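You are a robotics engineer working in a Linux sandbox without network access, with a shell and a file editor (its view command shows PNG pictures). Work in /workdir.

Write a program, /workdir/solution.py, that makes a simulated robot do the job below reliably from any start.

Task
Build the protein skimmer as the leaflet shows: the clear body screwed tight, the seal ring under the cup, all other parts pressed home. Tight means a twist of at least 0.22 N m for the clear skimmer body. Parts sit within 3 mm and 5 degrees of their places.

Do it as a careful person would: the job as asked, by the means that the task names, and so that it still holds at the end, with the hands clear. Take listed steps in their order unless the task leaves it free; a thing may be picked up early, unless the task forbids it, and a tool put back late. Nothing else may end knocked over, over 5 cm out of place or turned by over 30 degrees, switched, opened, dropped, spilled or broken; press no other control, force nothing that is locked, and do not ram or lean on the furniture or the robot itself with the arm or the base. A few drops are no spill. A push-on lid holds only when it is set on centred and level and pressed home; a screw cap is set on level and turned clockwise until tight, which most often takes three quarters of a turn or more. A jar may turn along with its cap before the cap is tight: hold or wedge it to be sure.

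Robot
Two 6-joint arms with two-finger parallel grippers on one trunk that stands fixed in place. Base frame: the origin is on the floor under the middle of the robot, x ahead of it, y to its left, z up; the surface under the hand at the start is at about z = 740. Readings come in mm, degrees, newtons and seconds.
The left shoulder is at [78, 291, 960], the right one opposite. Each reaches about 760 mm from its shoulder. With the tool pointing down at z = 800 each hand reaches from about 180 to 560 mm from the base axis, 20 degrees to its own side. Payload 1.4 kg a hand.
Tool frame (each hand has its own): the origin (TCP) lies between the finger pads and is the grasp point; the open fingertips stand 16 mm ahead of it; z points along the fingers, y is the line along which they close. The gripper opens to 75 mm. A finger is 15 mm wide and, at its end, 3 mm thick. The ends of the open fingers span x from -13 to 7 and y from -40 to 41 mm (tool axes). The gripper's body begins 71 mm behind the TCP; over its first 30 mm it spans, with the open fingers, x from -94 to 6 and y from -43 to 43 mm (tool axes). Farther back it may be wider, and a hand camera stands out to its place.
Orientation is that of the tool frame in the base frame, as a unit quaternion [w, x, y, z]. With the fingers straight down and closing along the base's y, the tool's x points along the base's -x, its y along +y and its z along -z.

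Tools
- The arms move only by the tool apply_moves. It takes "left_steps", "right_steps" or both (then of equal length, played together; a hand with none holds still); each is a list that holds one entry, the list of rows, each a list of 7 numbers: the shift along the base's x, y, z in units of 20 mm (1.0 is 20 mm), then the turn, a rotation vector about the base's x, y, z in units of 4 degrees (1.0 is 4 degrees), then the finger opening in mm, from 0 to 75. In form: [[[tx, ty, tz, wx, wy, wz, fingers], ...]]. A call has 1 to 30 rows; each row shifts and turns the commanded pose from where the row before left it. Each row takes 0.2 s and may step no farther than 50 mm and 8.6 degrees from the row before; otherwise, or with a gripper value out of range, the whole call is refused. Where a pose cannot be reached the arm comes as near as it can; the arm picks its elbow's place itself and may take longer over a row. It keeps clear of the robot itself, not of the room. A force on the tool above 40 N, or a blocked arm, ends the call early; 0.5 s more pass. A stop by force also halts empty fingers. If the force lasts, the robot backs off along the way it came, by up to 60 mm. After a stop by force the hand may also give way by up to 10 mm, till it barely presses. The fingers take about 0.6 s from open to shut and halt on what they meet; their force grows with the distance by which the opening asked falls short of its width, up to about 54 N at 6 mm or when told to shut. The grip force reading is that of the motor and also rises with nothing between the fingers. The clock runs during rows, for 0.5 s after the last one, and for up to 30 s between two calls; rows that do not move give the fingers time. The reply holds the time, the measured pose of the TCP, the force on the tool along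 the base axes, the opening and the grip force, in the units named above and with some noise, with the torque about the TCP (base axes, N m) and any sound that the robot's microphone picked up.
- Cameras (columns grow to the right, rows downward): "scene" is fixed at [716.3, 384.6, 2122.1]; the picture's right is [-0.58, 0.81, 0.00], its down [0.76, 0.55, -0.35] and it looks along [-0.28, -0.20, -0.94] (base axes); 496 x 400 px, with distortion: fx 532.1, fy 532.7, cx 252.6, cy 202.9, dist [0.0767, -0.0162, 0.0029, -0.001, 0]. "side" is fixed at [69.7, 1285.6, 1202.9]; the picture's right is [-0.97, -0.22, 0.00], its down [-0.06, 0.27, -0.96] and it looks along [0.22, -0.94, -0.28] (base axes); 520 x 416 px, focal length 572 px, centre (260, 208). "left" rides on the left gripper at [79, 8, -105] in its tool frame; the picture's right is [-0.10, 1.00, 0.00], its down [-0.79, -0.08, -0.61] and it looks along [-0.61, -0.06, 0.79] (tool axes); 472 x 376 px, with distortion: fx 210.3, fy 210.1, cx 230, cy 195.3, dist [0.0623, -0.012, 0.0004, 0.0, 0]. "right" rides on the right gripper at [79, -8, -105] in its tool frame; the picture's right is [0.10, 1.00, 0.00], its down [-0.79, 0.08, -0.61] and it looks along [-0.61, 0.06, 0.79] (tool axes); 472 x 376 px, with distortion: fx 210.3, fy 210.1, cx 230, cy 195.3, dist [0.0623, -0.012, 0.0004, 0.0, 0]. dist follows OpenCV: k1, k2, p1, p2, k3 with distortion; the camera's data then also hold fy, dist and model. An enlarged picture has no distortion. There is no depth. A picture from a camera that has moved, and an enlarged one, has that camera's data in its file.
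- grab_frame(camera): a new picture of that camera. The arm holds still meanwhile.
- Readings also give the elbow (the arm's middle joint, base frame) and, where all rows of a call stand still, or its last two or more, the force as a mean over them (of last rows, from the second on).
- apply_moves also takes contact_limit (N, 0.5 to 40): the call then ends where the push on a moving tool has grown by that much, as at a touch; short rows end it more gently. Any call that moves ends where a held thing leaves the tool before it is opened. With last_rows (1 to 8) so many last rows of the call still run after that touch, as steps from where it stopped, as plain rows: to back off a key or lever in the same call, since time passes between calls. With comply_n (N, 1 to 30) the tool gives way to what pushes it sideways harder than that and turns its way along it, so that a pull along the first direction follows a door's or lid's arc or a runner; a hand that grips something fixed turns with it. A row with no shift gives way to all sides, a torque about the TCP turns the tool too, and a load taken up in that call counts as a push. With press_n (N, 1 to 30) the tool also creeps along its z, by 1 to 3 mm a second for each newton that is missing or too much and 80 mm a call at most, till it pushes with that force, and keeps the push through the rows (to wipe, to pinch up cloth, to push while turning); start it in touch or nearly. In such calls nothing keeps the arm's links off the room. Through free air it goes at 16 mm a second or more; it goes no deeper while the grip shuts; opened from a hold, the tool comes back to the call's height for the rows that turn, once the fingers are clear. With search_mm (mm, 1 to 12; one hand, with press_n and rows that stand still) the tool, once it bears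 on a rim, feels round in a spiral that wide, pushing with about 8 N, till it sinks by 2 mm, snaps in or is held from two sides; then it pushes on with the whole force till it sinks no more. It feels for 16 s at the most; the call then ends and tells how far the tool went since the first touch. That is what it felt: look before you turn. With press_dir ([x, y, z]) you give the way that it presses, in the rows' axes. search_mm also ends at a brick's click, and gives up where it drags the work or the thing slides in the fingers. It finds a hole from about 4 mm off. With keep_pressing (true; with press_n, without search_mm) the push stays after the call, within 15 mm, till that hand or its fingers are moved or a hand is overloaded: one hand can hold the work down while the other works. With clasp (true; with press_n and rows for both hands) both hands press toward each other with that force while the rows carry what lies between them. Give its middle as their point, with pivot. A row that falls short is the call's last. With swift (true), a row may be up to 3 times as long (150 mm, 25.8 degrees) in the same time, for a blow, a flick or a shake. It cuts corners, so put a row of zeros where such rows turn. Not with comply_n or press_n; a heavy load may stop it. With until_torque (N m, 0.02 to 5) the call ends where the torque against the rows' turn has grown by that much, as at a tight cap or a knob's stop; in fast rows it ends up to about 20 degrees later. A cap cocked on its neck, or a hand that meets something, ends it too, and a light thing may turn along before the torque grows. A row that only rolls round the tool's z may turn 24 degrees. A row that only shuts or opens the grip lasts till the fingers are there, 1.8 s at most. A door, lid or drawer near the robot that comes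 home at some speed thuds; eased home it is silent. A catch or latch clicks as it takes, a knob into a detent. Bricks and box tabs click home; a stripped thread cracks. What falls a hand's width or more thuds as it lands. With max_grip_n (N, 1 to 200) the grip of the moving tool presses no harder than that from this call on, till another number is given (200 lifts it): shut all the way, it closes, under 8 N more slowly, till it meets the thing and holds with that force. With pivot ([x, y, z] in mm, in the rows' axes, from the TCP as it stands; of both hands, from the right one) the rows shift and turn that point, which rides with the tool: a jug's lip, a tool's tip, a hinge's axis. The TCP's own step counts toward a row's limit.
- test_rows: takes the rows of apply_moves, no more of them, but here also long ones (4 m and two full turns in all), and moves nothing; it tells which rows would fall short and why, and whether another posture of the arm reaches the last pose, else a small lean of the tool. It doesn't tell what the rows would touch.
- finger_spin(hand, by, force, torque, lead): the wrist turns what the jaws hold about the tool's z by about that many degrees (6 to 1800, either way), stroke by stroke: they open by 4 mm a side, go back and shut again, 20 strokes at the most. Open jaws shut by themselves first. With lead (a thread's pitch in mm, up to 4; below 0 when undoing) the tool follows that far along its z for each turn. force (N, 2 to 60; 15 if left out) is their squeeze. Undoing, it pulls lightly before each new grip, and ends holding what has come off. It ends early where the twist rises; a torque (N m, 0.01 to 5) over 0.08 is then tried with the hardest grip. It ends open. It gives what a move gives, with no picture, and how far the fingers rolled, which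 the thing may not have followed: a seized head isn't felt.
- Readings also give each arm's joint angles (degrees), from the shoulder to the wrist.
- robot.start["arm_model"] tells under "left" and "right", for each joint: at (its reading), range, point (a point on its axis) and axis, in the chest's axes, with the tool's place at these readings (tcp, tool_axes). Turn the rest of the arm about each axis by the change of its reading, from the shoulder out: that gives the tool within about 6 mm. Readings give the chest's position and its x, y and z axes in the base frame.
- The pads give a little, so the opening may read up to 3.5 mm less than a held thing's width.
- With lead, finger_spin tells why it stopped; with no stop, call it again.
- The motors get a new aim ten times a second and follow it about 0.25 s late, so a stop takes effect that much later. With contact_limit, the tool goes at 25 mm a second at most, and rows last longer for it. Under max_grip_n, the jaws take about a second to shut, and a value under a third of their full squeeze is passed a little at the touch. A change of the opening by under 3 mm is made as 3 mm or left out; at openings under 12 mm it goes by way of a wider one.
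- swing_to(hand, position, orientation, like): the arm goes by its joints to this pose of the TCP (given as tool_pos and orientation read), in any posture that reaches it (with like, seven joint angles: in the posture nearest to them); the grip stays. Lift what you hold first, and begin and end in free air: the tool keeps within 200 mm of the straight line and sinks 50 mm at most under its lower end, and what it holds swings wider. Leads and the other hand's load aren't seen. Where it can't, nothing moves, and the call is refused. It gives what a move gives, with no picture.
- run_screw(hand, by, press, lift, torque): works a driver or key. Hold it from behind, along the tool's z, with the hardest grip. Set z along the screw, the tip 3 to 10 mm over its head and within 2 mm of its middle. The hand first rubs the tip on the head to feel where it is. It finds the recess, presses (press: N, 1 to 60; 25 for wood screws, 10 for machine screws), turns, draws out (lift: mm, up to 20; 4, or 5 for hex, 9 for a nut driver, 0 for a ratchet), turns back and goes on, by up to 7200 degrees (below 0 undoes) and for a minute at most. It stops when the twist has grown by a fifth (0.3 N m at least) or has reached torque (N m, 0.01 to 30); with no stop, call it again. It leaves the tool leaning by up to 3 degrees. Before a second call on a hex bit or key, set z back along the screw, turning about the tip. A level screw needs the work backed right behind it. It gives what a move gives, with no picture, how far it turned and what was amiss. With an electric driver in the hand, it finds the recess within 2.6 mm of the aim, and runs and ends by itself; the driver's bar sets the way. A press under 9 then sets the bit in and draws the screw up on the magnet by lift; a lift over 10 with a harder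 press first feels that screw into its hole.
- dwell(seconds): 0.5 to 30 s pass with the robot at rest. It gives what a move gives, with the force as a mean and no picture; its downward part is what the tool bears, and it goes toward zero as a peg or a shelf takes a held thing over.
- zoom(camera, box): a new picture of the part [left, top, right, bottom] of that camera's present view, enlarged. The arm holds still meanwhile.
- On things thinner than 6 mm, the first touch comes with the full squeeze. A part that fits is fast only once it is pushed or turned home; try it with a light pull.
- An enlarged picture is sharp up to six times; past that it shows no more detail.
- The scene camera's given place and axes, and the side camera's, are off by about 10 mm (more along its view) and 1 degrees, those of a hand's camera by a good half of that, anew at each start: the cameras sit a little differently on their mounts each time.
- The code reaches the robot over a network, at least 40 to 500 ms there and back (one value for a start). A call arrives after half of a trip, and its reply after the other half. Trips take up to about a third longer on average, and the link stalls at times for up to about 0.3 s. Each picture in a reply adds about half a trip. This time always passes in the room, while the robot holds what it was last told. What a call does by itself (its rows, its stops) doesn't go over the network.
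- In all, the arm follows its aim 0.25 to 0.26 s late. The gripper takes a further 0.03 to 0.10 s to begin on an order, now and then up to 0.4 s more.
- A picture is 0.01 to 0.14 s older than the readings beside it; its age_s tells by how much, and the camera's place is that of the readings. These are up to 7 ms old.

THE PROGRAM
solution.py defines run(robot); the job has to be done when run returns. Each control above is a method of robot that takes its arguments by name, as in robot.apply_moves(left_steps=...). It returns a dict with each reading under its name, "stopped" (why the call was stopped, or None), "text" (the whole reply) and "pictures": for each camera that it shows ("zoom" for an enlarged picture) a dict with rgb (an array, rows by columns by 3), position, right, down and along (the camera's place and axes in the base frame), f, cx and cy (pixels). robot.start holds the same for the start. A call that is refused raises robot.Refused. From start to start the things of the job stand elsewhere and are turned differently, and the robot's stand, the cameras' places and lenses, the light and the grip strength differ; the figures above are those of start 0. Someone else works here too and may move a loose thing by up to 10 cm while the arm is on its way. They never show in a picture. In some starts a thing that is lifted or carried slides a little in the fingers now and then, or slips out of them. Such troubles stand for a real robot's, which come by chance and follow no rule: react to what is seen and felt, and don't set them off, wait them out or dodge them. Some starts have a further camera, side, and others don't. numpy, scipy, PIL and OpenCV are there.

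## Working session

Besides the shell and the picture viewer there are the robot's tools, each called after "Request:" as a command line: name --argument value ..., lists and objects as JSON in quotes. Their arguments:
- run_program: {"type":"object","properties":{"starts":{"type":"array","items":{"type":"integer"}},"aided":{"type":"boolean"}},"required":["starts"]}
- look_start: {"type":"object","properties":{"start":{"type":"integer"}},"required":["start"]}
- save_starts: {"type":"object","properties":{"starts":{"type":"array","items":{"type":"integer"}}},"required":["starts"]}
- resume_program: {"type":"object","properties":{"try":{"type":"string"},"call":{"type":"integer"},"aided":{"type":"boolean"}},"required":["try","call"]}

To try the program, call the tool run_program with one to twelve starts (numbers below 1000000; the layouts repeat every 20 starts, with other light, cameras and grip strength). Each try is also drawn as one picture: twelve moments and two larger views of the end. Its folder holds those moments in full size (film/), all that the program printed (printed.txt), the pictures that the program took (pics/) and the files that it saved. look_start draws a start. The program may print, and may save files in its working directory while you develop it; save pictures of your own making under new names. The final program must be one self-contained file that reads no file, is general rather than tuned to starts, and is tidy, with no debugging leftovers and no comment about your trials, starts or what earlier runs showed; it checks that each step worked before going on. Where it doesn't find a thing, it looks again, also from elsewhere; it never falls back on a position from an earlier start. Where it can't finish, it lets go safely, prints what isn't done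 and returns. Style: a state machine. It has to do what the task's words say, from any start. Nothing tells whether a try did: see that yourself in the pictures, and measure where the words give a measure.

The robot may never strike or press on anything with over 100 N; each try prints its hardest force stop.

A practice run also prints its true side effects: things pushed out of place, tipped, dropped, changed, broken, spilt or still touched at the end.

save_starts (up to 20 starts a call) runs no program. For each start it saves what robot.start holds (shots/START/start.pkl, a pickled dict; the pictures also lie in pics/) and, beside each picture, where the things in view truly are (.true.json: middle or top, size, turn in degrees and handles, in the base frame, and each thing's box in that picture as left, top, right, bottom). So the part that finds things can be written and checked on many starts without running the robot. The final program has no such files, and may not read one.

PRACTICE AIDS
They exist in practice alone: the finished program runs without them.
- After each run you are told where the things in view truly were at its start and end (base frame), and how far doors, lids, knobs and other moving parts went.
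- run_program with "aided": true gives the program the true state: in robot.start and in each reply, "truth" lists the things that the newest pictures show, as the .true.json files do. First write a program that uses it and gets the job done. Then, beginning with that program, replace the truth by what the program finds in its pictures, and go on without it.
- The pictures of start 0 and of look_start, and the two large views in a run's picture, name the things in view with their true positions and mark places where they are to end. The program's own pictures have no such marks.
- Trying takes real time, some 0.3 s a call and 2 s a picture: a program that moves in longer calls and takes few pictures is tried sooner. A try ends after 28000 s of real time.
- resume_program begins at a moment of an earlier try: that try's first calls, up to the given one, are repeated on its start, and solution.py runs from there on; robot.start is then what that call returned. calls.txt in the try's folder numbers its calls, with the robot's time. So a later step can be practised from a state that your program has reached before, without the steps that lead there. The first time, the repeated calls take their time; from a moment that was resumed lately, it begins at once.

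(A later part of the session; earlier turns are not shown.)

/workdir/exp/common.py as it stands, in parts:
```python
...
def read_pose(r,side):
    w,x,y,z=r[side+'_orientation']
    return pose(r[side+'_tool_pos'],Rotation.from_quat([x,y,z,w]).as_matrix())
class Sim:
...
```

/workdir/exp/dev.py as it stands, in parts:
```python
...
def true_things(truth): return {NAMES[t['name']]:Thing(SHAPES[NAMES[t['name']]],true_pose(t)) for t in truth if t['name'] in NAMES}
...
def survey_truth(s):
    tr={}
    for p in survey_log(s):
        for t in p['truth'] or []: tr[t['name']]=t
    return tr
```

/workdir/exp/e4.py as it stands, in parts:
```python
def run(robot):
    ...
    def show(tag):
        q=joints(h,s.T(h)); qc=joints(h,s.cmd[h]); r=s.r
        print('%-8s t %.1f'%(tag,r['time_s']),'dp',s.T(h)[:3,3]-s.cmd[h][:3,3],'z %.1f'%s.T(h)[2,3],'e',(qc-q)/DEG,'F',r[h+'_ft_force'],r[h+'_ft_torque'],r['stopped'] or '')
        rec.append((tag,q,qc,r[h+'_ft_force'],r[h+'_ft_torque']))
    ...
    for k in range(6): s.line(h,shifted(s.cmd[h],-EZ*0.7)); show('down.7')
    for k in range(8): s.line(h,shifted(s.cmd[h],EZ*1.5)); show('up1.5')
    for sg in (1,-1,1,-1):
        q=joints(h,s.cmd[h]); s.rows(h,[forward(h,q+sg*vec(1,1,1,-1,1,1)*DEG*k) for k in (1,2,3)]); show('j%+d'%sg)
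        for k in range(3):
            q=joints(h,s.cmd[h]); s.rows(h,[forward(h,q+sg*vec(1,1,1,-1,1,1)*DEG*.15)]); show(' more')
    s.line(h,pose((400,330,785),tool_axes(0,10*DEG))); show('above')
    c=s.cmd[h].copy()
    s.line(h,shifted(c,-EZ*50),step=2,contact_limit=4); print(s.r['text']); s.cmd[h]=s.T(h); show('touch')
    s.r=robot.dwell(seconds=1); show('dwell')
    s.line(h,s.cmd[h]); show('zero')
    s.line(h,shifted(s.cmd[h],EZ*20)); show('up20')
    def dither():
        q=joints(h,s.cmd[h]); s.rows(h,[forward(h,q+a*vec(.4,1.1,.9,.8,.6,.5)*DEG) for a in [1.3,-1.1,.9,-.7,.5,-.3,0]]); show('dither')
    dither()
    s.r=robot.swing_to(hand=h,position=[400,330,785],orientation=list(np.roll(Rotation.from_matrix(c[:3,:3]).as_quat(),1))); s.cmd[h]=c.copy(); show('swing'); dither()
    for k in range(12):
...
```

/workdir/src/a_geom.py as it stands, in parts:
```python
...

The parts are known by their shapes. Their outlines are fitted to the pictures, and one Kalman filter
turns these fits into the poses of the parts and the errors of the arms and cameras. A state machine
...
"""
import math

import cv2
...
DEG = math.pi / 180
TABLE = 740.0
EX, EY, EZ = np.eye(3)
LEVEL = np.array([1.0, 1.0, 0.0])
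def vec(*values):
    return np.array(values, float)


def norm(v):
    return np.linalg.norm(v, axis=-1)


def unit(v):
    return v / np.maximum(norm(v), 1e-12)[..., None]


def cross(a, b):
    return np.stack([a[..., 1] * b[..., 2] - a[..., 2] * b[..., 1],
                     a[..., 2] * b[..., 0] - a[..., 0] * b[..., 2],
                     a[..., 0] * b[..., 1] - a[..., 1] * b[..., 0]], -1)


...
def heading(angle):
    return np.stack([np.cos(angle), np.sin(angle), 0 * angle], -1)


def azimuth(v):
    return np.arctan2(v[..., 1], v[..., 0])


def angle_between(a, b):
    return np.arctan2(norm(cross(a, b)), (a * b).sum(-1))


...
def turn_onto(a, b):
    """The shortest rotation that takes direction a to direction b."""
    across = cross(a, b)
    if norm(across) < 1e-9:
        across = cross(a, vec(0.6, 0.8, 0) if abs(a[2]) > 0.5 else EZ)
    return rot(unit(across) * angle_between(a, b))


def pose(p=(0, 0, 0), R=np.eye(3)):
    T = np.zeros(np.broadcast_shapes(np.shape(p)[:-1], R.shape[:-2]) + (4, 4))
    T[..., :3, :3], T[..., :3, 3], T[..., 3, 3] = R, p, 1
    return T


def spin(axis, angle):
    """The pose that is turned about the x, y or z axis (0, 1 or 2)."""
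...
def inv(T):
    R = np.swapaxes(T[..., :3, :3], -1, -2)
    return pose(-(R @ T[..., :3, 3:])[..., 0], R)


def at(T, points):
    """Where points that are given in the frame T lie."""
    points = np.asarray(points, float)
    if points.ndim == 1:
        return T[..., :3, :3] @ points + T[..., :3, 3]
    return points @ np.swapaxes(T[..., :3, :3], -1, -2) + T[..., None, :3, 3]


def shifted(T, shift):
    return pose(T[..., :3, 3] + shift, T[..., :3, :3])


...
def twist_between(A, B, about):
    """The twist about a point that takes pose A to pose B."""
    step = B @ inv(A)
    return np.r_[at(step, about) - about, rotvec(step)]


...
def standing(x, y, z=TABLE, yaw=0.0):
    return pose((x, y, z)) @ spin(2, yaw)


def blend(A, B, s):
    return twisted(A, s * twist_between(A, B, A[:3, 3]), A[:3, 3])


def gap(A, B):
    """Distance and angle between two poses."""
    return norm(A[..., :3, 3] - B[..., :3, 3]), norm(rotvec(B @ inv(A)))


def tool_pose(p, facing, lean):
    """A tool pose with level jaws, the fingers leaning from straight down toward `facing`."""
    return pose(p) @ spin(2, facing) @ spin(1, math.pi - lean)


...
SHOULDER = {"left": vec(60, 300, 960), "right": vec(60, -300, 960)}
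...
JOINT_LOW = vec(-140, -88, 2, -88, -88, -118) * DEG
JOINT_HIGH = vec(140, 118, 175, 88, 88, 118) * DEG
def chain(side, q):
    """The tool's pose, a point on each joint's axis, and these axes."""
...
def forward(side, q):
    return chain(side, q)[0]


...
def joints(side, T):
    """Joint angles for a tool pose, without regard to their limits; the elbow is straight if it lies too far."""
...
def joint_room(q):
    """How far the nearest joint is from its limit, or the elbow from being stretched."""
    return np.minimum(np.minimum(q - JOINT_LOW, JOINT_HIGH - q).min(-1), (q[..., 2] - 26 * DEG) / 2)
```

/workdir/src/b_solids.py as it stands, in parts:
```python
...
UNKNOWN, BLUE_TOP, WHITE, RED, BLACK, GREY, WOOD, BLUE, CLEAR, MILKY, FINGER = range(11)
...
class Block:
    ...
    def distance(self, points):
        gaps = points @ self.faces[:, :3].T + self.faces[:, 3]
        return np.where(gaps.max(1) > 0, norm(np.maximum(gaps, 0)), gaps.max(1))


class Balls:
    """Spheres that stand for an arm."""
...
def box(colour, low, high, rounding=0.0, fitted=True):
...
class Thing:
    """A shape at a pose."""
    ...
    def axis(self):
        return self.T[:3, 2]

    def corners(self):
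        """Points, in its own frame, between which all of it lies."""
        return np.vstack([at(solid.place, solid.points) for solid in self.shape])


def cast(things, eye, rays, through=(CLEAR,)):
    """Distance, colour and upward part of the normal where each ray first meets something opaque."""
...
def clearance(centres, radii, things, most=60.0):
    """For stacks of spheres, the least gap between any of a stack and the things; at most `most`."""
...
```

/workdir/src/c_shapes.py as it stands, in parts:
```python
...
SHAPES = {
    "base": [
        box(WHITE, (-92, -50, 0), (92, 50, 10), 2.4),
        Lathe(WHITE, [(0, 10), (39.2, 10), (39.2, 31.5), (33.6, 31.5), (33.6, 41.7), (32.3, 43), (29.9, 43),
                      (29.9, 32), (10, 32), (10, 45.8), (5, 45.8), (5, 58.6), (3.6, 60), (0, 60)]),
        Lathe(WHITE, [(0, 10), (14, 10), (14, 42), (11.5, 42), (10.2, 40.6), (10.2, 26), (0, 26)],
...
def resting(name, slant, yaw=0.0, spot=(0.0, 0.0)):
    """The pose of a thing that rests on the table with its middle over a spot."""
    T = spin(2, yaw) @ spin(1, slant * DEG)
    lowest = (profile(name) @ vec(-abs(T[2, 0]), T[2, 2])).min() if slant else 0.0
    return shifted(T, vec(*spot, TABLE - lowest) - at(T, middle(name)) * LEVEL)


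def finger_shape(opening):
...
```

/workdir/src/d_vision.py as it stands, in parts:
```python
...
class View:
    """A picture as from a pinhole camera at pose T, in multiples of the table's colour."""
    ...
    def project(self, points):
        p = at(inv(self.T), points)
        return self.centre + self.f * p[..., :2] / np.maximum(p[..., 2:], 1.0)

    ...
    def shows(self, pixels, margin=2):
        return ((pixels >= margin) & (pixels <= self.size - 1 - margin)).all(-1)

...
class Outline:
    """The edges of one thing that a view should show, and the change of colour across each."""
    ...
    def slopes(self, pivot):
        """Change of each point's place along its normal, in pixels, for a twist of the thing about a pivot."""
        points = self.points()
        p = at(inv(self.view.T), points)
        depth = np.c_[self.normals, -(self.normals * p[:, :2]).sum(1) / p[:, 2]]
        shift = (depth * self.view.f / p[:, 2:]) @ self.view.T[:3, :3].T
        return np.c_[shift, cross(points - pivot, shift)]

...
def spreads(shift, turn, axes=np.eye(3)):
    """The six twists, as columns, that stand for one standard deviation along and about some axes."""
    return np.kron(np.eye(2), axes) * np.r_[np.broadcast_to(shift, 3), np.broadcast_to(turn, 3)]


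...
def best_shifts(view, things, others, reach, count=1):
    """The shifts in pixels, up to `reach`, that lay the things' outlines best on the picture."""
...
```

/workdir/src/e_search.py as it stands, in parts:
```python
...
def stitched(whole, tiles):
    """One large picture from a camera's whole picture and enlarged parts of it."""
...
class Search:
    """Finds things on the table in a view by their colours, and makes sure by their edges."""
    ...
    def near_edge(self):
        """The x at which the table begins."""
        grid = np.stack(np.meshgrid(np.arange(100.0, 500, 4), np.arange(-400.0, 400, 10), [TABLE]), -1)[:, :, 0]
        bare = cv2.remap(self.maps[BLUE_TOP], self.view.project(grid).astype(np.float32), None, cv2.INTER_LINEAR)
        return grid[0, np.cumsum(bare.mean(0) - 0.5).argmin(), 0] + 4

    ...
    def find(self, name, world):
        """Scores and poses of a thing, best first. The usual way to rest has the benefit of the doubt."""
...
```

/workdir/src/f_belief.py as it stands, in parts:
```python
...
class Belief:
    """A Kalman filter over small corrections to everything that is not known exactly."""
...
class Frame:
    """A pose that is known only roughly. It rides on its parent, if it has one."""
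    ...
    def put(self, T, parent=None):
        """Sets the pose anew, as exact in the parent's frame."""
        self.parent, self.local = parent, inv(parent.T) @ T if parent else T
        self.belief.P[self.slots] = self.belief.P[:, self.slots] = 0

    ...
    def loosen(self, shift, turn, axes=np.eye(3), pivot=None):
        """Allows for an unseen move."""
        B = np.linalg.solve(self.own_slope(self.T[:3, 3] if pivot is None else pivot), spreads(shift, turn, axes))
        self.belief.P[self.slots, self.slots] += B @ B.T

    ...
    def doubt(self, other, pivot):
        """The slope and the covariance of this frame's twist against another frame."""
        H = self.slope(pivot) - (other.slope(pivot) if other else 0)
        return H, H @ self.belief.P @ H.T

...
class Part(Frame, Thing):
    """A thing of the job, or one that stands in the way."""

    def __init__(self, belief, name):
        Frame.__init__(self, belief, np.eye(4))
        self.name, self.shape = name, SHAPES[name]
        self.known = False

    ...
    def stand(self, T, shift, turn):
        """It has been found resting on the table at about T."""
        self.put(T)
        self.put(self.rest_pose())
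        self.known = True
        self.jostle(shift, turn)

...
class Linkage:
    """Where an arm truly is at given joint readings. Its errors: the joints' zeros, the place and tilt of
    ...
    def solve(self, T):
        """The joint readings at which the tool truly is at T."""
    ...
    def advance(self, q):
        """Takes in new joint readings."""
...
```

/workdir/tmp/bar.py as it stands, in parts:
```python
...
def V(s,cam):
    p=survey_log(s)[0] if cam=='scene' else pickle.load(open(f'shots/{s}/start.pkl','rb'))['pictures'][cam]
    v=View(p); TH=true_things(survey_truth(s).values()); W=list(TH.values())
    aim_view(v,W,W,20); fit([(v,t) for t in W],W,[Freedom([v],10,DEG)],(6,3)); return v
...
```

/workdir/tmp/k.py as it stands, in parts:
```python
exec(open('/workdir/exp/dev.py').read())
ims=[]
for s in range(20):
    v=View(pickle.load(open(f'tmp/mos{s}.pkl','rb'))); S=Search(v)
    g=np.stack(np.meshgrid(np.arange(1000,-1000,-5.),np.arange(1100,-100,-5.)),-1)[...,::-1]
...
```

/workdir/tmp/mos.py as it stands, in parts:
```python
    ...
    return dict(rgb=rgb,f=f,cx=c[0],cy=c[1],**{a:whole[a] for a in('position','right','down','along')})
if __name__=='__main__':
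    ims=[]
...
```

```bash
cd /workdir && python3 - <<'E'
s=open('src/b_solids.py').read()
s=s.replace('''        gaps = points @ self.faces[:, :3].T + self.faces[:, 3]
        return np.where(gaps.max(1) > 0, norm(np.maximum(gaps, 0)), gaps.max(1))
''','''        return (points @ self.faces[:, :3].T + self.faces[:, 3]).max(1)
''')
open('src/b_solids.py','w').write(s)
s=open('src/f_belief.py').read()
s=s.replace('''    def __init__(self, belief, name):
        Frame.__init__(self, belief, np.eye(4))
        self.name, self.shape = name, SHAPES[name]
''','''    def __init__(self, belief, name):
        Frame.__init__(self, belief, np.eye(4))
        self.name, self.shape = name, SHAPES.get(name)
''')
open('src/f_belief.py','w').write(s)
s=open('src/c_shapes.py').read()
s+='''

@functools.cache
def hand_balls(opening):
    """Spheres (x, y, z, radius) in the tool's frame that fill the fingers, the gripper and the camera."""
    balls = [(x, y, -83, 17) for x in (-88, -62, -36, -10) for y in (-30, 0, 30)]
    balls += [(-44, 0, z, 32) for z in (-115, -145, -175, -190)]
    balls += [(x, 0, -127, 13) for x in (0, 22, 44, 66)] + [(88, 0, -122, 27)]
    for z, flare, thick in ((14.6, -6.4, 2.8), (8, -12, 4), (0, -19, 5.3), (-9, -26.5, 7), (-19, -36, 11),
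                            (-32, -49, 16.5), (-47, -64, 23), (-62, -92, 25)):
        r = thick / 2
        across = np.linspace(flare + r, 6.6 - r, 2 + int((6.6 - flare - thick) / max(7.0, thick)))
        balls += [(x, sign * (opening / 2 + r), z, r) for x in across for sign in (1, -1)]
    return np.array(balls)


@functools.cache
def skin(name):
    """Small spheres strewn over the edges of a part's hull."""
    points = Thing(SHAPES[name], None).corners()
    ends = points[ConvexHull(points).simplices]
    strewn = np.vstack([ends + s * (np.roll(ends, 1, 1) - ends) for s in np.arange(0, 1, 0.1)]).reshape(-1, 3)
    strewn = strewn[np.unique(np.round(strewn / 11), axis=0, return_index=True)[1]]
    return np.c_[strewn, np.full(len(strewn), 2.0)]


TRUNK = Thing([box(BLACK, (-80, -445, 800), (165, 445, 866), fitted=False),
               box(BLACK, (-80, -50, 866), (30, 50, 1900), fitted=False)], np.eye(4))
'''
open('src/c_shapes.py','w').write(s)
s=open('src/a_geom.py').read()
s=s.replace("import math\n","import copy\nimport functools\nimport heapq\nimport itertools\nimport math\n")
open('src/a_geom.py','w').write(s)
E
cat > src/g_arm.py <<'E'
# ------------------------------------------------------------------ moving an arm


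class Trouble(Exception):
    """A step did not go as it should."""


class Dropped(Trouble):
    """The held part has left the fingers."""


def reported_pose(reply, side):
    return pose(reply[side + "_tool_pos"], Rotation.from_quat(np.roll(reply[side + "_orientation"], -1)).as_matrix())


class Friction:
    """Learns how far each joint stays behind its command: a bias, and a band on either side of it."""

    def __init__(self):
        self.values = np.c_[np.zeros(6), vec(0.25, 0.7, 0.4, 0.35, 0.35, 0.3) * DEG]
        self.P = np.tile(np.diag([0.6, 0.2]) ** 2, (6, 1, 1)) * DEG ** 2

    def lag(self, sense):
        return self.values[:, 0] + sense * self.values[:, 1]

    def forget(self, change):
        """Bias and band change with the posture."""
        self.P += np.diag([0.3, 0.1]) ** 2 * DEG ** 2 * min(1.0, np.abs(change).max())

    def learn(self, sense, lag, which):
        H = np.c_[np.ones(6), sense]
        self.P[:, 0, 0] += (0.04 * DEG) ** 2
        PH = np.einsum("jab,jb->ja", self.P, H)
        K = PH / ((PH * H).sum(1) + (0.04 * DEG) ** 2)[:, None] * which[:, None]
        self.values += K * (lag - self.lag(sense))[:, None]
        self.values[:, 1] = np.maximum(self.values[:, 1], 0.0)
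        self.P -= K[:, :, None] * PH[:, None]


class Arm:
    """One arm. It is steered joint by joint, so that friction and softness can be allowed for."""
    STIFFNESS = vec(80, 80, 80, 16, 10, 10) * 1000  # N mm for a radian

    def __init__(self, robot, belief, side):
        self.robot, self.side = robot, side
        self.sign = 1 if side == "left" else -1
        self.command = reported_pose(robot.start, side)
        self.command_known = False
        self.linkage = Linkage(belief, side, joints(side, self.command))
        self.fingers = Part(belief, "fingers")
        self.fingers.put(self.T, self.linkage)
        self.friction, self.sense = Friction(), np.zeros(6)
        self.opening, self.held = 75.0, None
        self.read(robot.start)

    @property
    def T(self):
        return self.linkage.T

    @property
    def q(self):
        return self.linkage.q

    def read(self, reply):
        q = joints(self.side, reported_pose(reply, self.side))
        self.friction.forget(q - self.q)
        self.linkage.advance(q)
        self.width = reply[self.side + "_width"]
        self.force = np.array(reply.get(self.side + "_mean force", reply[self.side + "_ft_force"]))
        self.torque = np.array(reply[self.side + "_ft_torque"])
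        self.fingers.shape = finger_shape(self.width)

    def balls(self, q, opening=None, laden=True):
        """Spheres that fill the arm, and what it holds, at some joint readings: centres and radii."""
        T, points, axes = self.linkage.chain(q)
        hand = hand_balls(round(self.width if opening is None else opening))
        if self.held and laden:
            load = skin(self.held.name)
            hand = np.vstack([hand, np.c_[at(self.held.local, load[:, :3]), load[:, 3]]])
        shoulder, elbow, knuckle, wrist = (points[..., k, :] for k in (1, 2, 3, 4))
        motor = wrist + 0.2 * (knuckle - wrist)
        links = [(shoulder + s * (elbow - shoulder), 50) for s in (0.4, 0.7, 1.0)]
        links += [(elbow + s * (knuckle - elbow), 58 - 18 * s) for s in (0.2, 0.4, 0.6, 0.8, 1.0)]
        links += [(wrist, 38), (motor + 50 * axes[..., 4, :], 35), (motor + 78 * axes[..., 4, :], 35)]
        centres = np.concatenate([at(T, hand[:, :3]), np.stack([centre for centre, _ in links], -2)], -2)
        return centres, np.r_[hand[:, 3], [radius for _, radius in links]]

    def bulk(self, q=None):
        """The arm as a thing in the way."""
        return Thing([Balls(*self.balls(self.q if q is None else q))], np.eye(4))

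    def send(self, commands, stride=45.0, **options):
        """Plays commanded joint angles as rows, each at most `stride` long. Tells whether all of them ran."""
        poses, last = [], joints(self.side, self.command)
        for q in commands:
            for n in itertools.count(1):
                steps = forward(self.side, np.linspace(last, q, n + 1))
                distance, angle = gap(steps[:-1], steps[1:])
                if distance.max() < stride and angle.max() < min(8.0, 2 + stride / 5) * DEG:
                    break
            poses += list(steps[1:])
            last = q
        for first in range(0, len(poses), 30):
            rows = []
            for T in poses[first:first + 30]:
                twist = twist_between(self.command, T, self.command[:3, 3])
                rows.append([*(twist[:3] / 20).tolist(), *(twist[3:] / (4 * DEG)).tolist(), self.opening])
                self.command = T
            if not self.follow_up(self.robot.apply_moves(**{self.side + "_steps": [rows]}, **options), options):
                return False
        return True

    def follow_up(self, reply, options):
        """Takes in the reply to a move, and raises Trouble where it ended in a way that was not asked for."""
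        self.read(reply)
        if reply["stopped"]:
            self.command, self.command_known = forward(self.side, self.q + self.friction.lag(0)), False
        if self.held and self.width < self.held_width - 0.4 * min(self.held_width, 12):
            raise Dropped(f"the {self.held.name} has slipped out")
        if reply["stopped"] and "contact_limit" not in options and "until_torque" not in options:
            raise Trouble(f"the {self.side} arm was stopped: {reply['stopped']}")
        return not reply["stopped"]

    def pin_command(self):
        """In free air: makes the commanded pose known again, by commanding it outright."""
        if not self.command_known:
            quaternion = np.roll(Rotation.from_matrix(self.command[:3, :3]).as_quat(), 1)
            self.follow_up(self.robot.swing_to(
                hand=self.side, position=self.command[:3, 3].tolist(), orientation=quaternion.tolist()), {})
            self.command_known = True

    def travel(self, route):
        """Goes through free air by way of some joint readings, with a short halt at each."""
        self.send([q + self.friction.lag(0) for q in route for _ in range(2)][:-1], 32.0 if self.held else 45.0)
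        self.sense = np.zeros(6)
        self.pin_command()

    def grip(self, opening, **options):
        self.opening = float(opening)
        self.send([joints(self.side, self.command)] * 2, **options)

    def yield_to(self, q, force, point):
        """How far the commands must lie beyond the joints for the tool to press on a point with a force."""
        _, points, axes = self.linkage.chain(q)
        return cross(axes, point - points) @ force / self.STIFFNESS

    def trace(self, poses, force=np.zeros(3), point=np.zeros(3), stride=45.0, **options):
        """Takes the tool through true poses, one a row, pressing on a point with a force."""
        commands, last = [], self.q
        for q in self.linkage.solve(np.array(poses)):
            moves = np.abs(q - last) > 0.12 * DEG
            self.sense, last = np.where(moves, np.sign(q - last), self.sense), np.where(moves, q, last)
            commands.append(q + self.friction.lag(self.sense) + self.yield_to(q, force, point))
        return self.send(commands, stride, **options)

    def glide(self, goal, step=8.0, **options):
        """Takes the tool straight to a true pose."""
        distance, angle = gap(self.T, goal)
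        n = max(1, math.ceil(distance / step), math.ceil(angle / (step / 3 * DEG)))
        return self.trace([blend(self.T, goal, k / n) for k in range(1, n + 1)], **options)

    def miss(self, goal, point):
        """How far the tool is off a pose: the shift at a point, with 0.5 mm added for each degree."""
        twist = twist_between(self.T, goal, point)
        return norm(twist[:3]) + 0.5 * norm(twist[3:]) / DEG

    def settle(self, goal, onward, point, tolerance, tries=5):
        """Brings the tool to a pose exactly, with each joint at the edge of its friction, ready to go onward."""
        q = self.linkage.solve(goal)
        run_up = q - self.linkage.solve(shifted(goal, -4 * onward))
        self.sense = np.where(run_up < 0, -1.0, 1.0)
        run_up = self.sense * np.maximum(np.abs(run_up), 0.3 * DEG)
        for _ in range(tries):
            lag = self.friction.lag(self.sense)
            back = q - run_up + self.friction.lag(-self.sense)
            self.send([back, back, q - run_up / 2 + lag, q + lag])
            self.friction.learn(self.sense, q + lag - self.q, np.ones(6))
            if self.miss(goal, point) < tolerance:
                break
E
cat > src/h_eyes.py <<'E'
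# ------------------------------------------------------------------ looking

SEEN, MISSING, HIDDEN = "seen", "missing", "hidden"


class Camera(Frame):
    def __init__(self, robot, belief, name, arm=None):
        self.robot, self.name, self.arm = robot, name, arm
        self.whole = View(robot.start["pictures"][name])
        self.bend = (robot.start["pictures"][name].get("dist", [0.0]))[0]
        T = arm.T @ inv(reported_pose(robot.start, name)) @ self.whole.T if arm else self.whole.T
        super().__init__(belief, T, arm and arm.linkage)
        self.loosen((4, 4, 8) if arm else (10, 10, 18), (0.6 if arm else 1.0) * DEG, T[:3, :3])

    def lens(self, T=None):
        """The whole view, for reckoning, from where the camera is or would be."""
        self.whole.T = self.T if T is None else T
        return self.whole

    def picture(self, pixels=None):
        """The whole picture, or the enlarged part of it that holds some pixels."""
        if pixels is None:
            return self.robot.grab_frame(camera=self.name)["pictures"][self.name]
        whole = self.whole
        out = (pixels - whole.centre) / whole.f
        pixels = whole.centre + whole.f * out * (1 + self.bend * np.minimum((out ** 2).sum(1, keepdims=True), 2))
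        low, high = pixels.min(0).clip(0, whole.size), pixels.max(0).clip(0, whole.size)
        size = whole.size * np.clip(((high - low) / whole.size).max(), 1 / 6, 1)
        corner = ((low + high - size) / 2).clip(0, whole.size - size)
        return self.robot.zoom(camera=self.name, box=np.r_[corner, corner + size].round().astype(int).tolist())[
            "pictures"]["zoom"]

    def view(self, points=None, margin=0.0):
        """A new view: the whole one, or one of some points with a margin in mm around them."""
        if points is None:
            view = View(self.picture(), self.whole.table)
        else:
            around = self.T[:3, :2] @ np.array([(1, 1, -1, -1), (1, -1, 1, -1)]) * margin
            view = View(self.picture(self.lens().project(points[:, None] + around.T).reshape(-1, 2)), self.whole.table)
        view.T = self.T
        return view


class Eyes:
    """Fits the things that are expected to the pictures, and hands the results to the filter."""

    def __init__(self, robot, belief, parts, arms):
        self.belief, self.parts, self.arms = belief, parts, arms
        self.cameras = {name: Camera(robot, belief, name, arms.get(name)) for name in robot.start["pictures"]}

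    def scenery(self, eye, without=()):
        """All that may hide something from an eye."""
        things = [part for part in self.parts.values() if part.known] + [TRUNK]
        for arm in self.arms.values():
            centres, radii = arm.balls(arm.q, laden=False)
            outer = (radii > 12.6) & (norm(centres - eye) > radii + 45)
            things += [arm.fingers, Thing([Balls(centres[outer], radii[outer])], np.eye(4))]
        return [thing for thing in things if thing not in without]

    def sight(self, view, camera, part, group=None):
        """Looks for a part where it should be in a view; or for a group of parts that shares its error."""
        view.T = camera.T
        others = self.scenery(view.origin, group or [part])
        thing = Thing(part.shape, part.T) if group is None else merged(group)
        outline = Outline(view, thing, [thing] + others)
        if len(outline) < 14:
            return HIDDEN
        pivot = outline.points().mean(0)
        H, S = part.doubt(camera, pivot)
        pixel = norm(pivot - view.origin) / view.f
        across = 0.12 + 0.25 * pixel + (3.0 if group else 0.0)
        along = across + 0.004 * norm(pivot - view.origin)
        noise = spreads((across, across, along), 0.3 * DEG, turn_onto(EZ, unit(pivot - view.origin)))
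        S = S + noise @ noise.T
        basis = np.linalg.cholesky(S)

        slide = (view.project(pivot + 0.01 * basis[:3].T) - view.project(pivot)).T / 0.01
        unslide = np.linalg.pinv(slide)
        far = min(3.5 * np.linalg.norm(slide, 2), 150.0)
        warp = np.percentile(norm(outline.slopes(pivot) @ basis @ (np.eye(6) - unslide @ slide)), 75)
        reach = int(np.clip(2 * warp + (far / 12 if far > 8 else far), 4, 20))
        shifts = best_shifts(view, [thing], others, far, 3) if far > 8 else np.zeros((1, 2))
        best = None
        for shift in shifts:
            fit = Fit(view, thing, others, basis, pivot, unslide @ shift, (reach, max(3, reach // 2), 3))
            if best is None or fit.support - fit.surprise / 200 > best.support - best.surprise / 200:
                best = fit
            if best.support > 0.7 and best.surprise < 20:
                break
        self.last = best
        if best.support < (0.35 if part.name in ("cup", "body", "leaflet") else 0.45) or best.surprise > 40:
            return MISSING if len(outline) > 30 else HIDDEN
        self.belief.learn(H, S, best.twist, best.covariance)
        return SEEN

    def look(self, name, parts, points=None, margin=15.0):
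        """Takes a picture of some points, or else of some parts, and looks for the parts in it in turn."""
        camera = self.cameras[name]
        if points is None:
            points = np.vstack([at(part.T, part.corners()) for part in parts])
        view = camera.view(points, margin)
        return {part.name: self.sight(view, camera, part) for part in parts}

    def glance(self, name, lost=False):
        """Looks for everything in a whole picture; first for all of it together if the camera's pose is `lost`."""
        camera = self.cameras[name]
        view = camera.view()
        parts = [part for part in self.parts.values() if part.known and part.name != "leaflet"]
        if lost and self.sight(view, camera, self.parts["base"], [p for p in parts if not p.parent]) != SEEN:
            return {}
        parts.sort(key=lambda part: norm(part.middle - view.origin) / np.ptp(part.corners(), axis=0).max())
        return {part.name: self.sight(view, camera, part) for part in parts}

    def overview(self, name):
        """A view of the whole work area by a fixed camera, stitched from enlarged pictures."""
        camera = self.cameras[name]
        lens = camera.lens()
        area = np.stack(np.meshgrid(np.arange(150.0, 900, 40), np.arange(-740.0, 750, 40), [TABLE]), -1).reshape(-1, 3)
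        pixels = lens.project(area)
        pixels = pixels[lens.shows(pixels)]
        across = math.ceil(norm(lens.origin - vec(450, 0, TABLE)) / lens.f / 1.2)
        size = lens.size / across
        tiles = [camera.picture(np.array([cell * size - 4, (cell + 1) * size + 4]))
                 for cell in np.unique(pixels // size, axis=0)]
        view = View(stitched(camera.picture(), tiles))
        view.T = camera.T
        return view


def merged(things):
    """Several things as one."""
    shape = []
    for thing in things:
        for solid in map(copy.copy, thing.shape):
            solid.place = thing.T @ solid.place
            shape.append(solid)
    return Thing(shape, np.eye(4))
E
ls runs/009_start3/pics | head -8; df -h /workdir | tail -1
```

```text
000_left.json
000_left.png
000_right.json
000_right.png
000_scene.json
000_scene.png
000_side.json
000_side.png
/dev/vda        252G  2.1G   80G   3% /
```

```bash
cd /workdir && cat > src/i_plan.py <<'E'
# ------------------------------------------------------------------ planning

PINCH = vec(-1, 0, 8)  # the middle of the finger pads


class Grasp(NamedTuple):
    """How a part is taken."""
    width: float  # of what lies between the pads
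    heights: tuple  # where on its axis
    aside: float = 0.0  # how far from its axis
    shallow: float = 0.0  # how much nearer to the fingertips than the middle of the pads


class Seat(NamedTuple):
    """Where a part goes. Heights are those of its origin in the frame of the part that takes it."""
    onto: str
    x: float
    home: float
    mouth: float  # where the two first meet
    clear: float  # where it has passed all that it goes over
    radius: float  # of the joint


GRASPS = {"base": Grasp(20, (44,)), "plate": Grasp(18, (14, 16.5)), "body": Grasp(36.5, (127, 129.5)),
          "ring": Grasp(4, (2,), aside=22, shallow=5.5), "cup": Grasp(59, (46,)), "lid": Grasp(13, (19.5, 22)),
          "pipe": Grasp(20, (98,)), "knob": Grasp(28, (14, 18)), "tube": Grasp(7.8, (80,), shallow=5),
          "muffler": Grasp(26, (27,))}
SEATS = {"plate": Seat("base", 0, 45.8, 60, 60, 5), "body": Seat("base", 0, 31.5, 43, 66, 34),
         "ring": Seat("body", 0, 117, 135, 135, 19), "cup": Seat("body", 0, 121, 135, 135, 19),
         "lid": Seat("cup", 0, 55, 61.6, 61.6, 26), "pipe": Seat("base", DRAIN_X, 26, 42, 42, 10),
         "knob": Seat("pipe", 0, 99, 114.4, 114.4, 10), "tube": Seat("base", PUMP_X, 49, 66, 66, 4),
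         "muffler": Seat("tube", 0, 86, 100, 100, 4)}
BACK_OFF, HOVER = 45.0, 16.0


class Move(NamedTuple):
    """An arm takes a part with its tool at `hold` in the part's frame, and brings it to `goal`, or else home."""
    side: str
    hold: np.ndarray
    goal: Optional[np.ndarray]


def backed(T, distance):
    return T @ pose((0, 0, -distance))


def upright(T):
    """The same pose of a round thing, with its y level."""
    return pose(T[:3, 3]) @ spin(2, azimuth(T[:3, 2]) if T[2, 2] < 0.99 else 0.0) @ spin(1, angle_between(T[:3, 2], EZ))


def jaw_opening(name):
    return min(75.0, GRASPS[name].width + 17)


def home_pose(name, base):
    """Where a part belongs if the base stands at a pose."""
    if name == "base":
        return base
    return home_pose(SEATS[name].onto, base) @ pose((SEATS[name].x, 0, SEATS[name].home))


class Planner:
    """Chooses grasps, places and ways that the arms can manage without touching anything."""

    def __init__(self, parts, arms):
        self.parts, self.arms = parts, arms
        self.near_edge = 300.0

    def obstacles(self, *without):
        return [TRUNK] + [part for part in self.parts.values()
                          if part.known and part.name not in without and not isinstance(part.parent, Linkage)]

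    def other(self, arm):
        return self.arms["right" if arm.side == "left" else "left"]

    @staticmethod
    def gaps(arm, q, things, opening=None, laden=True):
        """The room that an arm has at each of some joint readings, to the things and to the table."""
        centres, radii = arm.balls(q, opening, laden)
        radii = radii + 4 * (radii > 12.6)
        return clearance(centres, radii, things), (centres[..., 2] - radii).min(-1) - TABLE

    def effort(self, arm, tools, things, opening, rise):
        """How awkward each tool pose is to come to, along the fingers and from above; infinite if it can't be."""
        costs = np.full(len(tools), np.inf)
        q = arm.linkage.solve(np.stack([tools, backed(tools, BACK_OFF / 2), backed(tools, BACK_OFF),
                                        shifted(tools, EZ * rise)], 1))
        room = joint_room(q).min(1) / DEG
        fine = np.flatnonzero(room > 2.5)
        if len(fine):
            around, under = (g.min(1) for g in self.gaps(arm, q[fine], things, opening, laden=False))
            cost = (np.maximum(10 - room[fine], 0) / 5) ** 2 + (np.maximum(16 - around, 0) / 7) ** 2 \
                + ((q[fine, 0, 4:] / (100 * DEG)) ** 2).sum(1) * 0.5
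            costs[fine] = np.where((around > 2.5) & (under > 0.3), cost, np.inf)
        return costs

    def stances(self, name, T, things, fitting=False):
        """The ways to hold a part that is at T: for each arm and kind of hold, the cost and the best hold."""
        grasp, found = GRASPS[name], {}
        leans = np.arange(-50, 51, 10) if T[2, 2] > 0.9 and name != "body" else np.arange(-170, 181, 10)
        if fitting and name == "body":
            leans = [0]
        kinds = np.array(list(itertools.product(grasp.heights, {grasp.aside, -grasp.aside}, leans, range(0, 360, 15))))
        height, aside, lean, turn = kinds.T
        holds = spin(2, turn * DEG) @ pose(np.c_[0 * aside, aside, height]) @ spin(1, (180 - lean) * DEG) \
            @ pose(-PINCH - EZ * grasp.shallow)
        tools = (upright(T) if name in ROUND else T) @ holds
        sound = (tools[:, 2, 2] < -0.2) & (np.abs(tools[:, 2, 1]) < 0.3)
        hand = hand_balls(round(jaw_opening(name)))
        sound[sound] = clearance(at(tools[sound], hand[:, :3]), hand[:, 3], [Thing(SHAPES[name], T)]) > 0.8
        kinds, tools = kinds[sound], tools[sound]
        rise = SEATS[name].clear - SEATS[name].home + HOVER if fitting else 40.0
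        extra = (kinds[:, 2] / 22) ** 2 if fitting else (np.arccos(-tools[:, 2, 2].clip(-1, 1)) / (45 * DEG)) ** 2
        extra = extra + 30 * tools[:, 2, 1] ** 2 + 0.1 * (kinds[:, 0] - grasp.heights[0])
        for arm in self.arms.values():
            costs = self.effort(arm, tools, things, jaw_opening(name), rise) + extra
            for k in np.argsort(costs)[:np.isfinite(costs).sum()]:
                found.setdefault((arm.side, *kinds[k, :3 if name in ROUND else 4]), (costs[k], inv(T) @ tools[k]))
        return found

    def spots(self, things):
        """Roomy spots on the table: some in easy reach of each arm, and some in reach of both."""
        grid = np.stack(np.meshgrid(np.arange(max(self.near_edge + 55, 260), 560, 25), np.arange(-475.0, 480, 25)), -1)
        grid = grid.reshape(-1, 2)
        column = np.stack([np.c_[grid, np.full(len(grid), TABLE + z)] for z in (8, 50, 100)], 1)
        room = np.minimum(clearance(column, 0.0, things, 120), grid[:, 0] - self.near_edge + 30)
        left, right = (norm(grid - shoulder[:2]) for shoulder in SHOULDER.values())
        found = []
        for far in (np.abs(left - 320), np.abs(right - 320), np.maximum(left, right) - 380) * 2:
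            merit = room - 0.35 * far - sum(200 * (norm(grid - spot) < 70) for spot in found)
            found.append(grid[np.where(room > 45, merit, merit - 500).argmax()])
        return found

    def next_move(self, name):
        """The first move of the cheapest series of moves that brings a part home."""
        part, things = self.parts[name], self.obstacles(name)
        home = self.stances(name, home_pose(name, self.parts["base"].T), things, fitting=True)
        starts = self.stances(name, part.T, things)

        def link(here, there):
            return min(((3 + here[key][0] + there[key][0], key) for key in here if key in there), default=(np.inf, None))

        best, key = link(starts, home)
        goal = None
        if best > 7:
            stages = [resting(name, slant, yaw * DEG, spot) for spot in self.spots(things)
                      for slant in RESTS[name] if slant < 120 and (slant == 0 or name != "cup")
                      for yaw in (range(0, 360, 30) if slant else (0,))]
            shell = skin(name)
            stages = [T for T in stages if clearance(at(T, shell[:, :3]), 2.0, things) > 18]
            ways = [self.stances(name, T, things) for T in stages]
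            remaining = [link(way, home)[0] for way in ways]
            for _ in range(2):
                onward = sorted(range(len(ways)), key=remaining.__getitem__)[:30]
                remaining = [min([remaining[i]] + [link(way, ways[k])[0] + remaining[k] for k in onward])
                             for i, way in enumerate(ways)]
            for T, way, rest in zip(stages, ways, remaining):
                cost, first = link(starts, way)
                if cost + rest < best:
                    best, key, goal = cost + rest, first, T
        if key is None:
            raise Trouble(f"there is no way to bring the {name} home")
        self.cost = best
        return Move(key[0], starts[key][1], goal)

    def site_cost(self, site, names):
        """How awkward it is to take these parts, and to fit them, with the base at a site."""
        cost = 0.0
        built = [Thing(SHAPES[name], home_pose(name, site)) for name in ["base", *SEATS] if name not in names]
        for k, name in enumerate(names):
            things = self.obstacles(*(n for n in ["base", *SEATS] if n not in names[k + 1:])) + built
            homes = self.stances(name, home_pose(name, site), things, fitting=True)
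            starts = self.stances(name, self.parts[name].T, things)
            direct = min((starts[key][0] + homes[key][0] for key in starts if key in homes), default=np.inf)
            staged = 5 + sum(min((c for c, _ in ways.values()), default=50) for ways in (starts, homes))
            cost += min(direct, staged)
            built.append(Thing(SHAPES[name], home_pose(name, site)))
        return cost

    def base_move(self, names):
        """A move that brings the base to where these parts can be fitted more easily, if that is worth it."""
        base, things = self.parts["base"], self.obstacles("base")
        sites = np.array([standing(x, y, yaw=yaw * DEG) for x in range(270, 480, 15) for y in range(-200, 201, 20)
                          for yaw in range(0, 360, 15)])
        shell = at(sites, skin("base")[::2, :3])
        inside = shell[..., 0].min(1) > self.near_edge + 15
        sites, shell = sites[inside], shell[inside]
        room = clearance(shell, 0.0, things)
        reach = np.array([norm(sites[:, :2, 3] - shoulder[:2]) for shoulder in SHOULDER.values()])
        rough = (np.maximum(reach - 390, 0) ** 2).sum(0) / 2500 + (np.maximum(reach.min(0) - 390, 0) / 20) ** 2 \
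            + ((60 - room) / 25) ** 2 + 1.5 * (1 - sites[:, 1, 0])
        starts = self.stances("base", base.T, things)
        best, move, tried = self.site_cost(base.T, names) - 3, None, []
        for site in sites[np.argsort(np.where(room > 14, rough, np.inf))[:min(300, (room > 14).sum())]]:
            if any(gap(site, other)[0] < 45 and gap(site, other)[1] < 40 * DEG for other in tried):
                continue
            tried.append(site)
            ends = self.stances("base", site, things)
            cost, key = min(((starts[key][0] + ends[key][0], key) for key in starts if key in ends), default=(99, None))
            cost += self.site_cost(site, names) if key else np.inf
            if cost < best:
                best, move = cost, Move(key[0], starts[key][1], site)
            if len(tried) >= (6 if best < 60 else 20):
                break
        self.cost = best
        return move

    def placing(self, arm, goal, rise, prefer=None):
        """The best tool pose that brings the held part to a goal; a round part may be spun about its axis."""
        part = arm.held
        turns = np.arange(0, 360, 5) * DEG if part.name in ROUND else np.zeros(1)
        tools = goal @ spin(2, turns) @ inv(part.local)
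        costs = self.effort(arm, tools, self.obstacles(), jaw_opening(part.name), rise) + 30 * tools[:, 2, 1] ** 2
        if prefer:
            fine = np.isfinite(costs)
            costs[fine] += prefer(tools[fine])
        if not np.isfinite(costs.min()):
            raise Trouble(f"the {part.name} can't be put there as it is held")
        return tools[costs.argmin()]

    def lookout(self, arm, point, marks, worker_q):
        """Joint readings from which an arm's camera sees marks around a point, across the working camera's view."""
        worker = self.other(arm)
        busy = [worker.bulk(q) for q in worker_q]
        bearing, rise, distance, skew = np.array(list(itertools.product(
            np.arange(0, 360, 15) * DEG, vec(14, 26, 40) * DEG, (220, 290, 380), vec(-25, 0, 25) * DEG))).T
        eyes = point + distance[:, None] * (heading(bearing) * np.cos(rise)[:, None] + EZ * np.sin(rise)[:, None])
        mount = vec(79, 0, -105)
        q = arm.linkage.solve(tool_pose(eyes, bearing + math.pi + skew, 72 * DEG - rise) @ pose(-mount))
        fine = np.flatnonzero(joint_room(q) > 4 * DEG)
        around, under = self.gaps(arm, q[fine], self.obstacles() + busy, 75)
        fine = fine[np.minimum(around, under) > 35]
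        own = at(worker.linkage.chain(worker_q[0])[0], mount) - point
        costs = 2 * np.cos(bearing - azimuth(own)) ** 2 + distance / 200 + rise + np.abs(skew)
        fingers = Thing(worker.fingers.shape, worker.linkage.chain(worker_q[0])[0])
        centres, radii = worker.balls(worker_q[0], laden=False)
        hiding = self.obstacles() + [fingers, Thing([Balls(centres[radii > 12.6], radii[radii > 12.6])], np.eye(4))]
        fine = fine[np.argsort(costs[fine])[:60]]
        for k in fine:
            costs[k] += 8 * np.mean(cast(hiding, eyes[k], unit(marks - eyes[k]))[0] < norm(marks - eyes[k]) - 2)
        return q[fine[np.argsort(costs[fine])[:3]]]

    def route(self, arm, goal):
        """Joint readings by way of which an arm comes to a goal with room to spare."""
        things = self.obstacles() + [self.other(arm).bulk()]
        ends = np.array([arm.q, goal])
        nodes = list(ends)
        for q in ends:
            T = arm.linkage.chain(q)[0]
            inward = unit((SHOULDER[arm.side] - T[:3, 3]) * LEVEL)
            nodes += [arm.linkage.solve(shifted(T, EZ * up + inward * back))
                      for up, back in ((50, 0), (110, 0), (40, 90), (120, 80), (200, 50), (220, 150))]
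        for yaw in np.linspace(*ends[:, 0], 4):
            nodes += [arm.linkage.solve(tool_pose(SHOULDER[arm.side] + heading(yaw) * out + EZ * up, yaw, lean * DEG))
                      for out, up, lean in ((200, 40, 0), (260, 140, 25), (380, 190, 55))]
        nodes = np.array(nodes)
        nodes[2:] = nodes[2:].clip(JOINT_LOW + 5 * DEG, JOINT_HIGH - 5 * DEG)
        apart = norm((nodes[:, None] - nodes) * vec(420, 420, 360, 240, 190, 90))
        at_ends = np.minimum(*self.gaps(arm, ends, things))

        def price(a, b):
            q = np.linspace(nodes[a], nodes[b], 2 + int(apart[a, b] / 18))
            room = np.minimum(*self.gaps(arm, q, things))
            from_ends = norm((q[:, None] - ends) * vec(420, 420, 360, 240, 190, 90))
            if (room < np.minimum((at_ends - 3 + 0.1 * from_ends).min(1), 24)).any():
                return np.inf
            return 40 + apart[a, b] * (1 + np.mean((np.maximum(45 - room, 0) / 15) ** 2))

        queue, done = [(0.0, 0.0, [0], True)], set()
        while queue:
            _, spent, path, priced = heapq.heappop(queue)
            node = path[-1]
            if node in done:
                continue
            if not priced:
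                spent += price(path[-2], node)
                if np.isfinite(spent):
                    heapq.heappush(queue, (spent + apart[node, 1], spent, path, True))
            elif node == 1:
                return nodes[path[1:]]
            else:
                done.add(node)
                for onward in set(range(len(nodes))) - done:
                    guess = spent + 40 + apart[node, onward] + apart[onward, 1]
                    heapq.heappush(queue, (guess, spent, path + [onward], False))
        raise Trouble(f"there is no free way for the {arm.side} arm")
E
python3 - <<'E'
s=open('/workdir/src/a_geom.py').read()
s=s.replace("import math\n","import math\nfrom typing import NamedTuple, Optional\n")
open('/workdir/src/a_geom.py','w').write(s)
E
cat > tmp/plan.py <<'E'
exec(open('/workdir/exp/dev.py').read())
class R: pass
def setup(s):
    robot=R(); robot.start=pickle.load(open(f'shots/{s}/start.pkl','rb'))
    B=Belief(); parts={n:Part(B,n) for n in SHAPES}; arms={h:Arm(robot,B,h) for h in SHOULDER}
    f=f'tmp/lay{s}.pkl'
    if not os.path.exists(f):
        v=View(pickle.load(open(f'tmp/mos{s}.pkl','rb'))); S=Search(v); W=[]; found={}
        for n in ('leaflet','base','holder','body','muffler','lid','plate','knob','cup','pipe'):
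            r=S.find(n,W); found[n]=r[0][1] if r and r[0][0]>.3 else true_things(survey_truth(s).values())[n].T; W.append(Thing(SHAPES[n],found[n]))
        found['ring']=found['holder']@pose((RING_X,0,19)); found['tube']=found['holder']@pose((TUBE_X,0,10))
        pickle.dump((found,S.near_edge()),open(f,'wb'))
    found,edge=pickle.load(open(f,'rb'))
    for n,T in found.items():
        if n in('ring','tube'): parts[n].put(T); parts[n].known=True
        else: parts[n].stand(T,1,DEG)
    P=Planner(parts,arms); P.near_edge=edge
    for a in arms.values(): a.linkage.advance(joints(a.side,tool_pose((150,520*a.sign,1020),-15*a.sign*DEG,22*DEG)))
    return parts,arms,P
def desc(m,part):
    T=part.T@m.hold; return '%s%d'%(m.side[0].upper(),round(angle_between(-m.hold[:3,2],EZ)/DEG))
if __name__=='__main__':
  for s in map(int,sys.argv[1:]):
    parts,arms,P=setup(s); t0=time.time(); names=list(SEATS)
    m=P.base_move(names); out=['edge %d cost %.0f'%(P.near_edge,P.cost)]
    if m: out.append(desc(m,parts['base'])+'->(%d,%d,%d)'%(*m.goal[:2,3],azimuth(m.goal[:3,0])/DEG)); parts['base'].put(m.goal)
    out.append('%.0fs'%(time.time()-t0))
    for n in names:
        o=n+':'
        for k in range(5):
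            try: m=P.next_move(n)
            except Trouble as e: o+='FAIL'; break
            if k==0: o+='[%.0f]'%P.cost
            o+=desc(m,parts[n])+('>' if m.goal is not None else '')
            if m.goal is None: break
            parts[n].put(m.goal)
        parts[n].put(home_pose(n,parts['base'].T)); out.append(o)
    print(s,'%.0fs'%(time.time()-t0),*out,flush=True)
E
export OMP_NUM_THREADS=1; python3 tmp/plan.py 0 1 2 3 4 5 6 7 8 9 > tmp/o1 & python3 tmp/plan.py 10 11 12 13 14 15 16 17 18 19 >tmp/o2; wait; cat tmp/o1 tmp/o2
```

```text
Still running in the background as job /tmp/bash_jobs.1000/b3510f741d84 (pid 3184).
```

```bash
cd /workdir && cat tmp/o1 tmp/o2; cat /tmp/bash_jobs.1000/b3510f741d84/stderr | tail
```

```text
0 48s edge 144 cost 117 37s plate:[4]L0 body:[11]L70>L0 ring:FAIL cup:[3]R10 lid:[5]R20 pipe:[4]L10 knob:[4]L10 tube:[3]R0 muffler:[12]R90>R50>L10
1 48s edge 248 cost 125 R0->(360,-20,119) 38s plate:[5]L20 body:[10]R70>R0 ring:FAIL cup:[3]R10 lid:[5]R20 pipe:[5]L10 knob:[6]L30 tube:[3]R0 muffler:[12]R90>R50>R0
2 63s edge 184 cost 121 48s plate:[4]L0 body:[14]L120>L60>L0 ring:FAIL cup:[3]R10 lid:[5]R20 pipe:[3]L10 knob:[3]L0 tube:[5]R20 muffler:[8]R50>R10
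3 59s edge 228 cost 122 L0->(345,80,0) 47s plate:[4]L0 body:[9]L60>L0 ring:FAIL cup:[4]R20 lid:[5]R20 pipe:[3]L10 knob:[4]L0 tube:[3]R0 muffler:[12]R80>R50>L0
4 44s edge 316 cost 129 R0->(390,-80,90) 34s plate:[4]R0 body:[9]R60>R0 ring:FAIL cup:[7]R40 lid:[8]R40 pipe:[4]L10 knob:[4]L0 tube:[4]R10 muffler:[12]R90>R50>R0
5 45s edge 188 cost 120 L0->(300,100,0) 37s plate:[4]L0 body:[10]L70>L0 ring:FAIL cup:[4]R20 lid:[4]L10 pipe:[3]L10 knob:[3]L0 tube:[3]R0 muffler:[9]R50>L0
6 51s edge 212 cost 120 40s plate:[4]L0 body:[12]L100>L60>L0 ring:FAIL cup:[4]R10 lid:[5]R20 pipe:[4]L10 knob:[4]L0 tube:[4]R10 muffler:[9]R50>L0
7 47s edge 256 cost 123 R20->(330,-200,90) 36s plate:[4]R0 body:[12]L110>R50>R0 ring:FAIL cup:[3]R0 lid:[4]R10 pipe:[7]L40 knob:[3]R0 tube:[3]R0 muffler:[9]R50>R0
10 54s edge 156 cost 123 R0->(360,-40,165) 43s plate:[6]L20 body:[10]L70>R0 ring:FAIL cup:[3]R10 lid:[5]R20 pipe:[4]L10 knob:[4]L0 tube:[3]R0 muffler:[12]R90>R50>R10
11 43s edge 248 cost 125 L0->(315,40,90) 35s plate:[4]L0 body:[10]L70>L0 ring:FAIL cup:[3]R10 lid:[6]R30 pipe:[4]L10 knob:[6]L30 tube:[4]R0 muffler:[9]R50>L10
12 28s edge 264 cost 244 L30->(450,180,119) 4s plate:[4]L0 body:[15]L100>L60>L0 ring:FAIL cup:[6]R10>L10 lid:[8]R0>L20 pipe:[7]L40 knob:FAIL tube:[7]L30 muffler:FAIL
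13 58s edge 240 cost 122 L0->(315,-60,90) 49s plate:[5]L20 body:[9]R50>R0 ring:FAIL cup:[4]R20 lid:[4]R10 pipe:[4]L10 knob:[4]L0 tube:[3]R0 muffler:[12]R50
14 51s edge 216 cost 116 42s plate:[4]L0 body:[9]L60>R0 ring:FAIL cup:[3]R10 lid:[4]R10 pipe:[4]L10 knob:[4]R0 tube:[3]R0 muffler:[10]R50
15 36s edge 276 cost 123 R0->(345,-80,90) 27s plate:[4]L0 body:[9]R70>R0 ring:FAIL cup:[3]R10 lid:[4]R10 pipe:[4]L10 knob:[3]R0 tube:[7]R30 muffler:[12]R100>R50>R0
16 46s edge 196 cost 121 L0->(315,60,0) 37s plate:[4]L0 body:[9]L50>L0 ring:FAIL cup:[4]R20 lid:[5]R20 pipe:[4]L10 knob:[3]L0 tube:[3]R0 muffler:[9]R50>R0
17 49s edge 204 cost 170 L0->(315,-40,180) 37s plate:[4]L0 body:FAIL ring:FAIL cup:[3]R10 lid:[4]R10 pipe:[4]L10 knob:[4]R10 tube:[4]R0 muffler:[12]R90>R50>R10
18 40s edge 300 cost 130 L20->(450,100,105) 30s plate:[4]L0 body:[10]L60>L0 ring:FAIL cup:[7]R40 lid:[5]L20 pipe:[4]L10 knob:[6]L30 tube:[5]R20 muffler:[12]R90>R50
```

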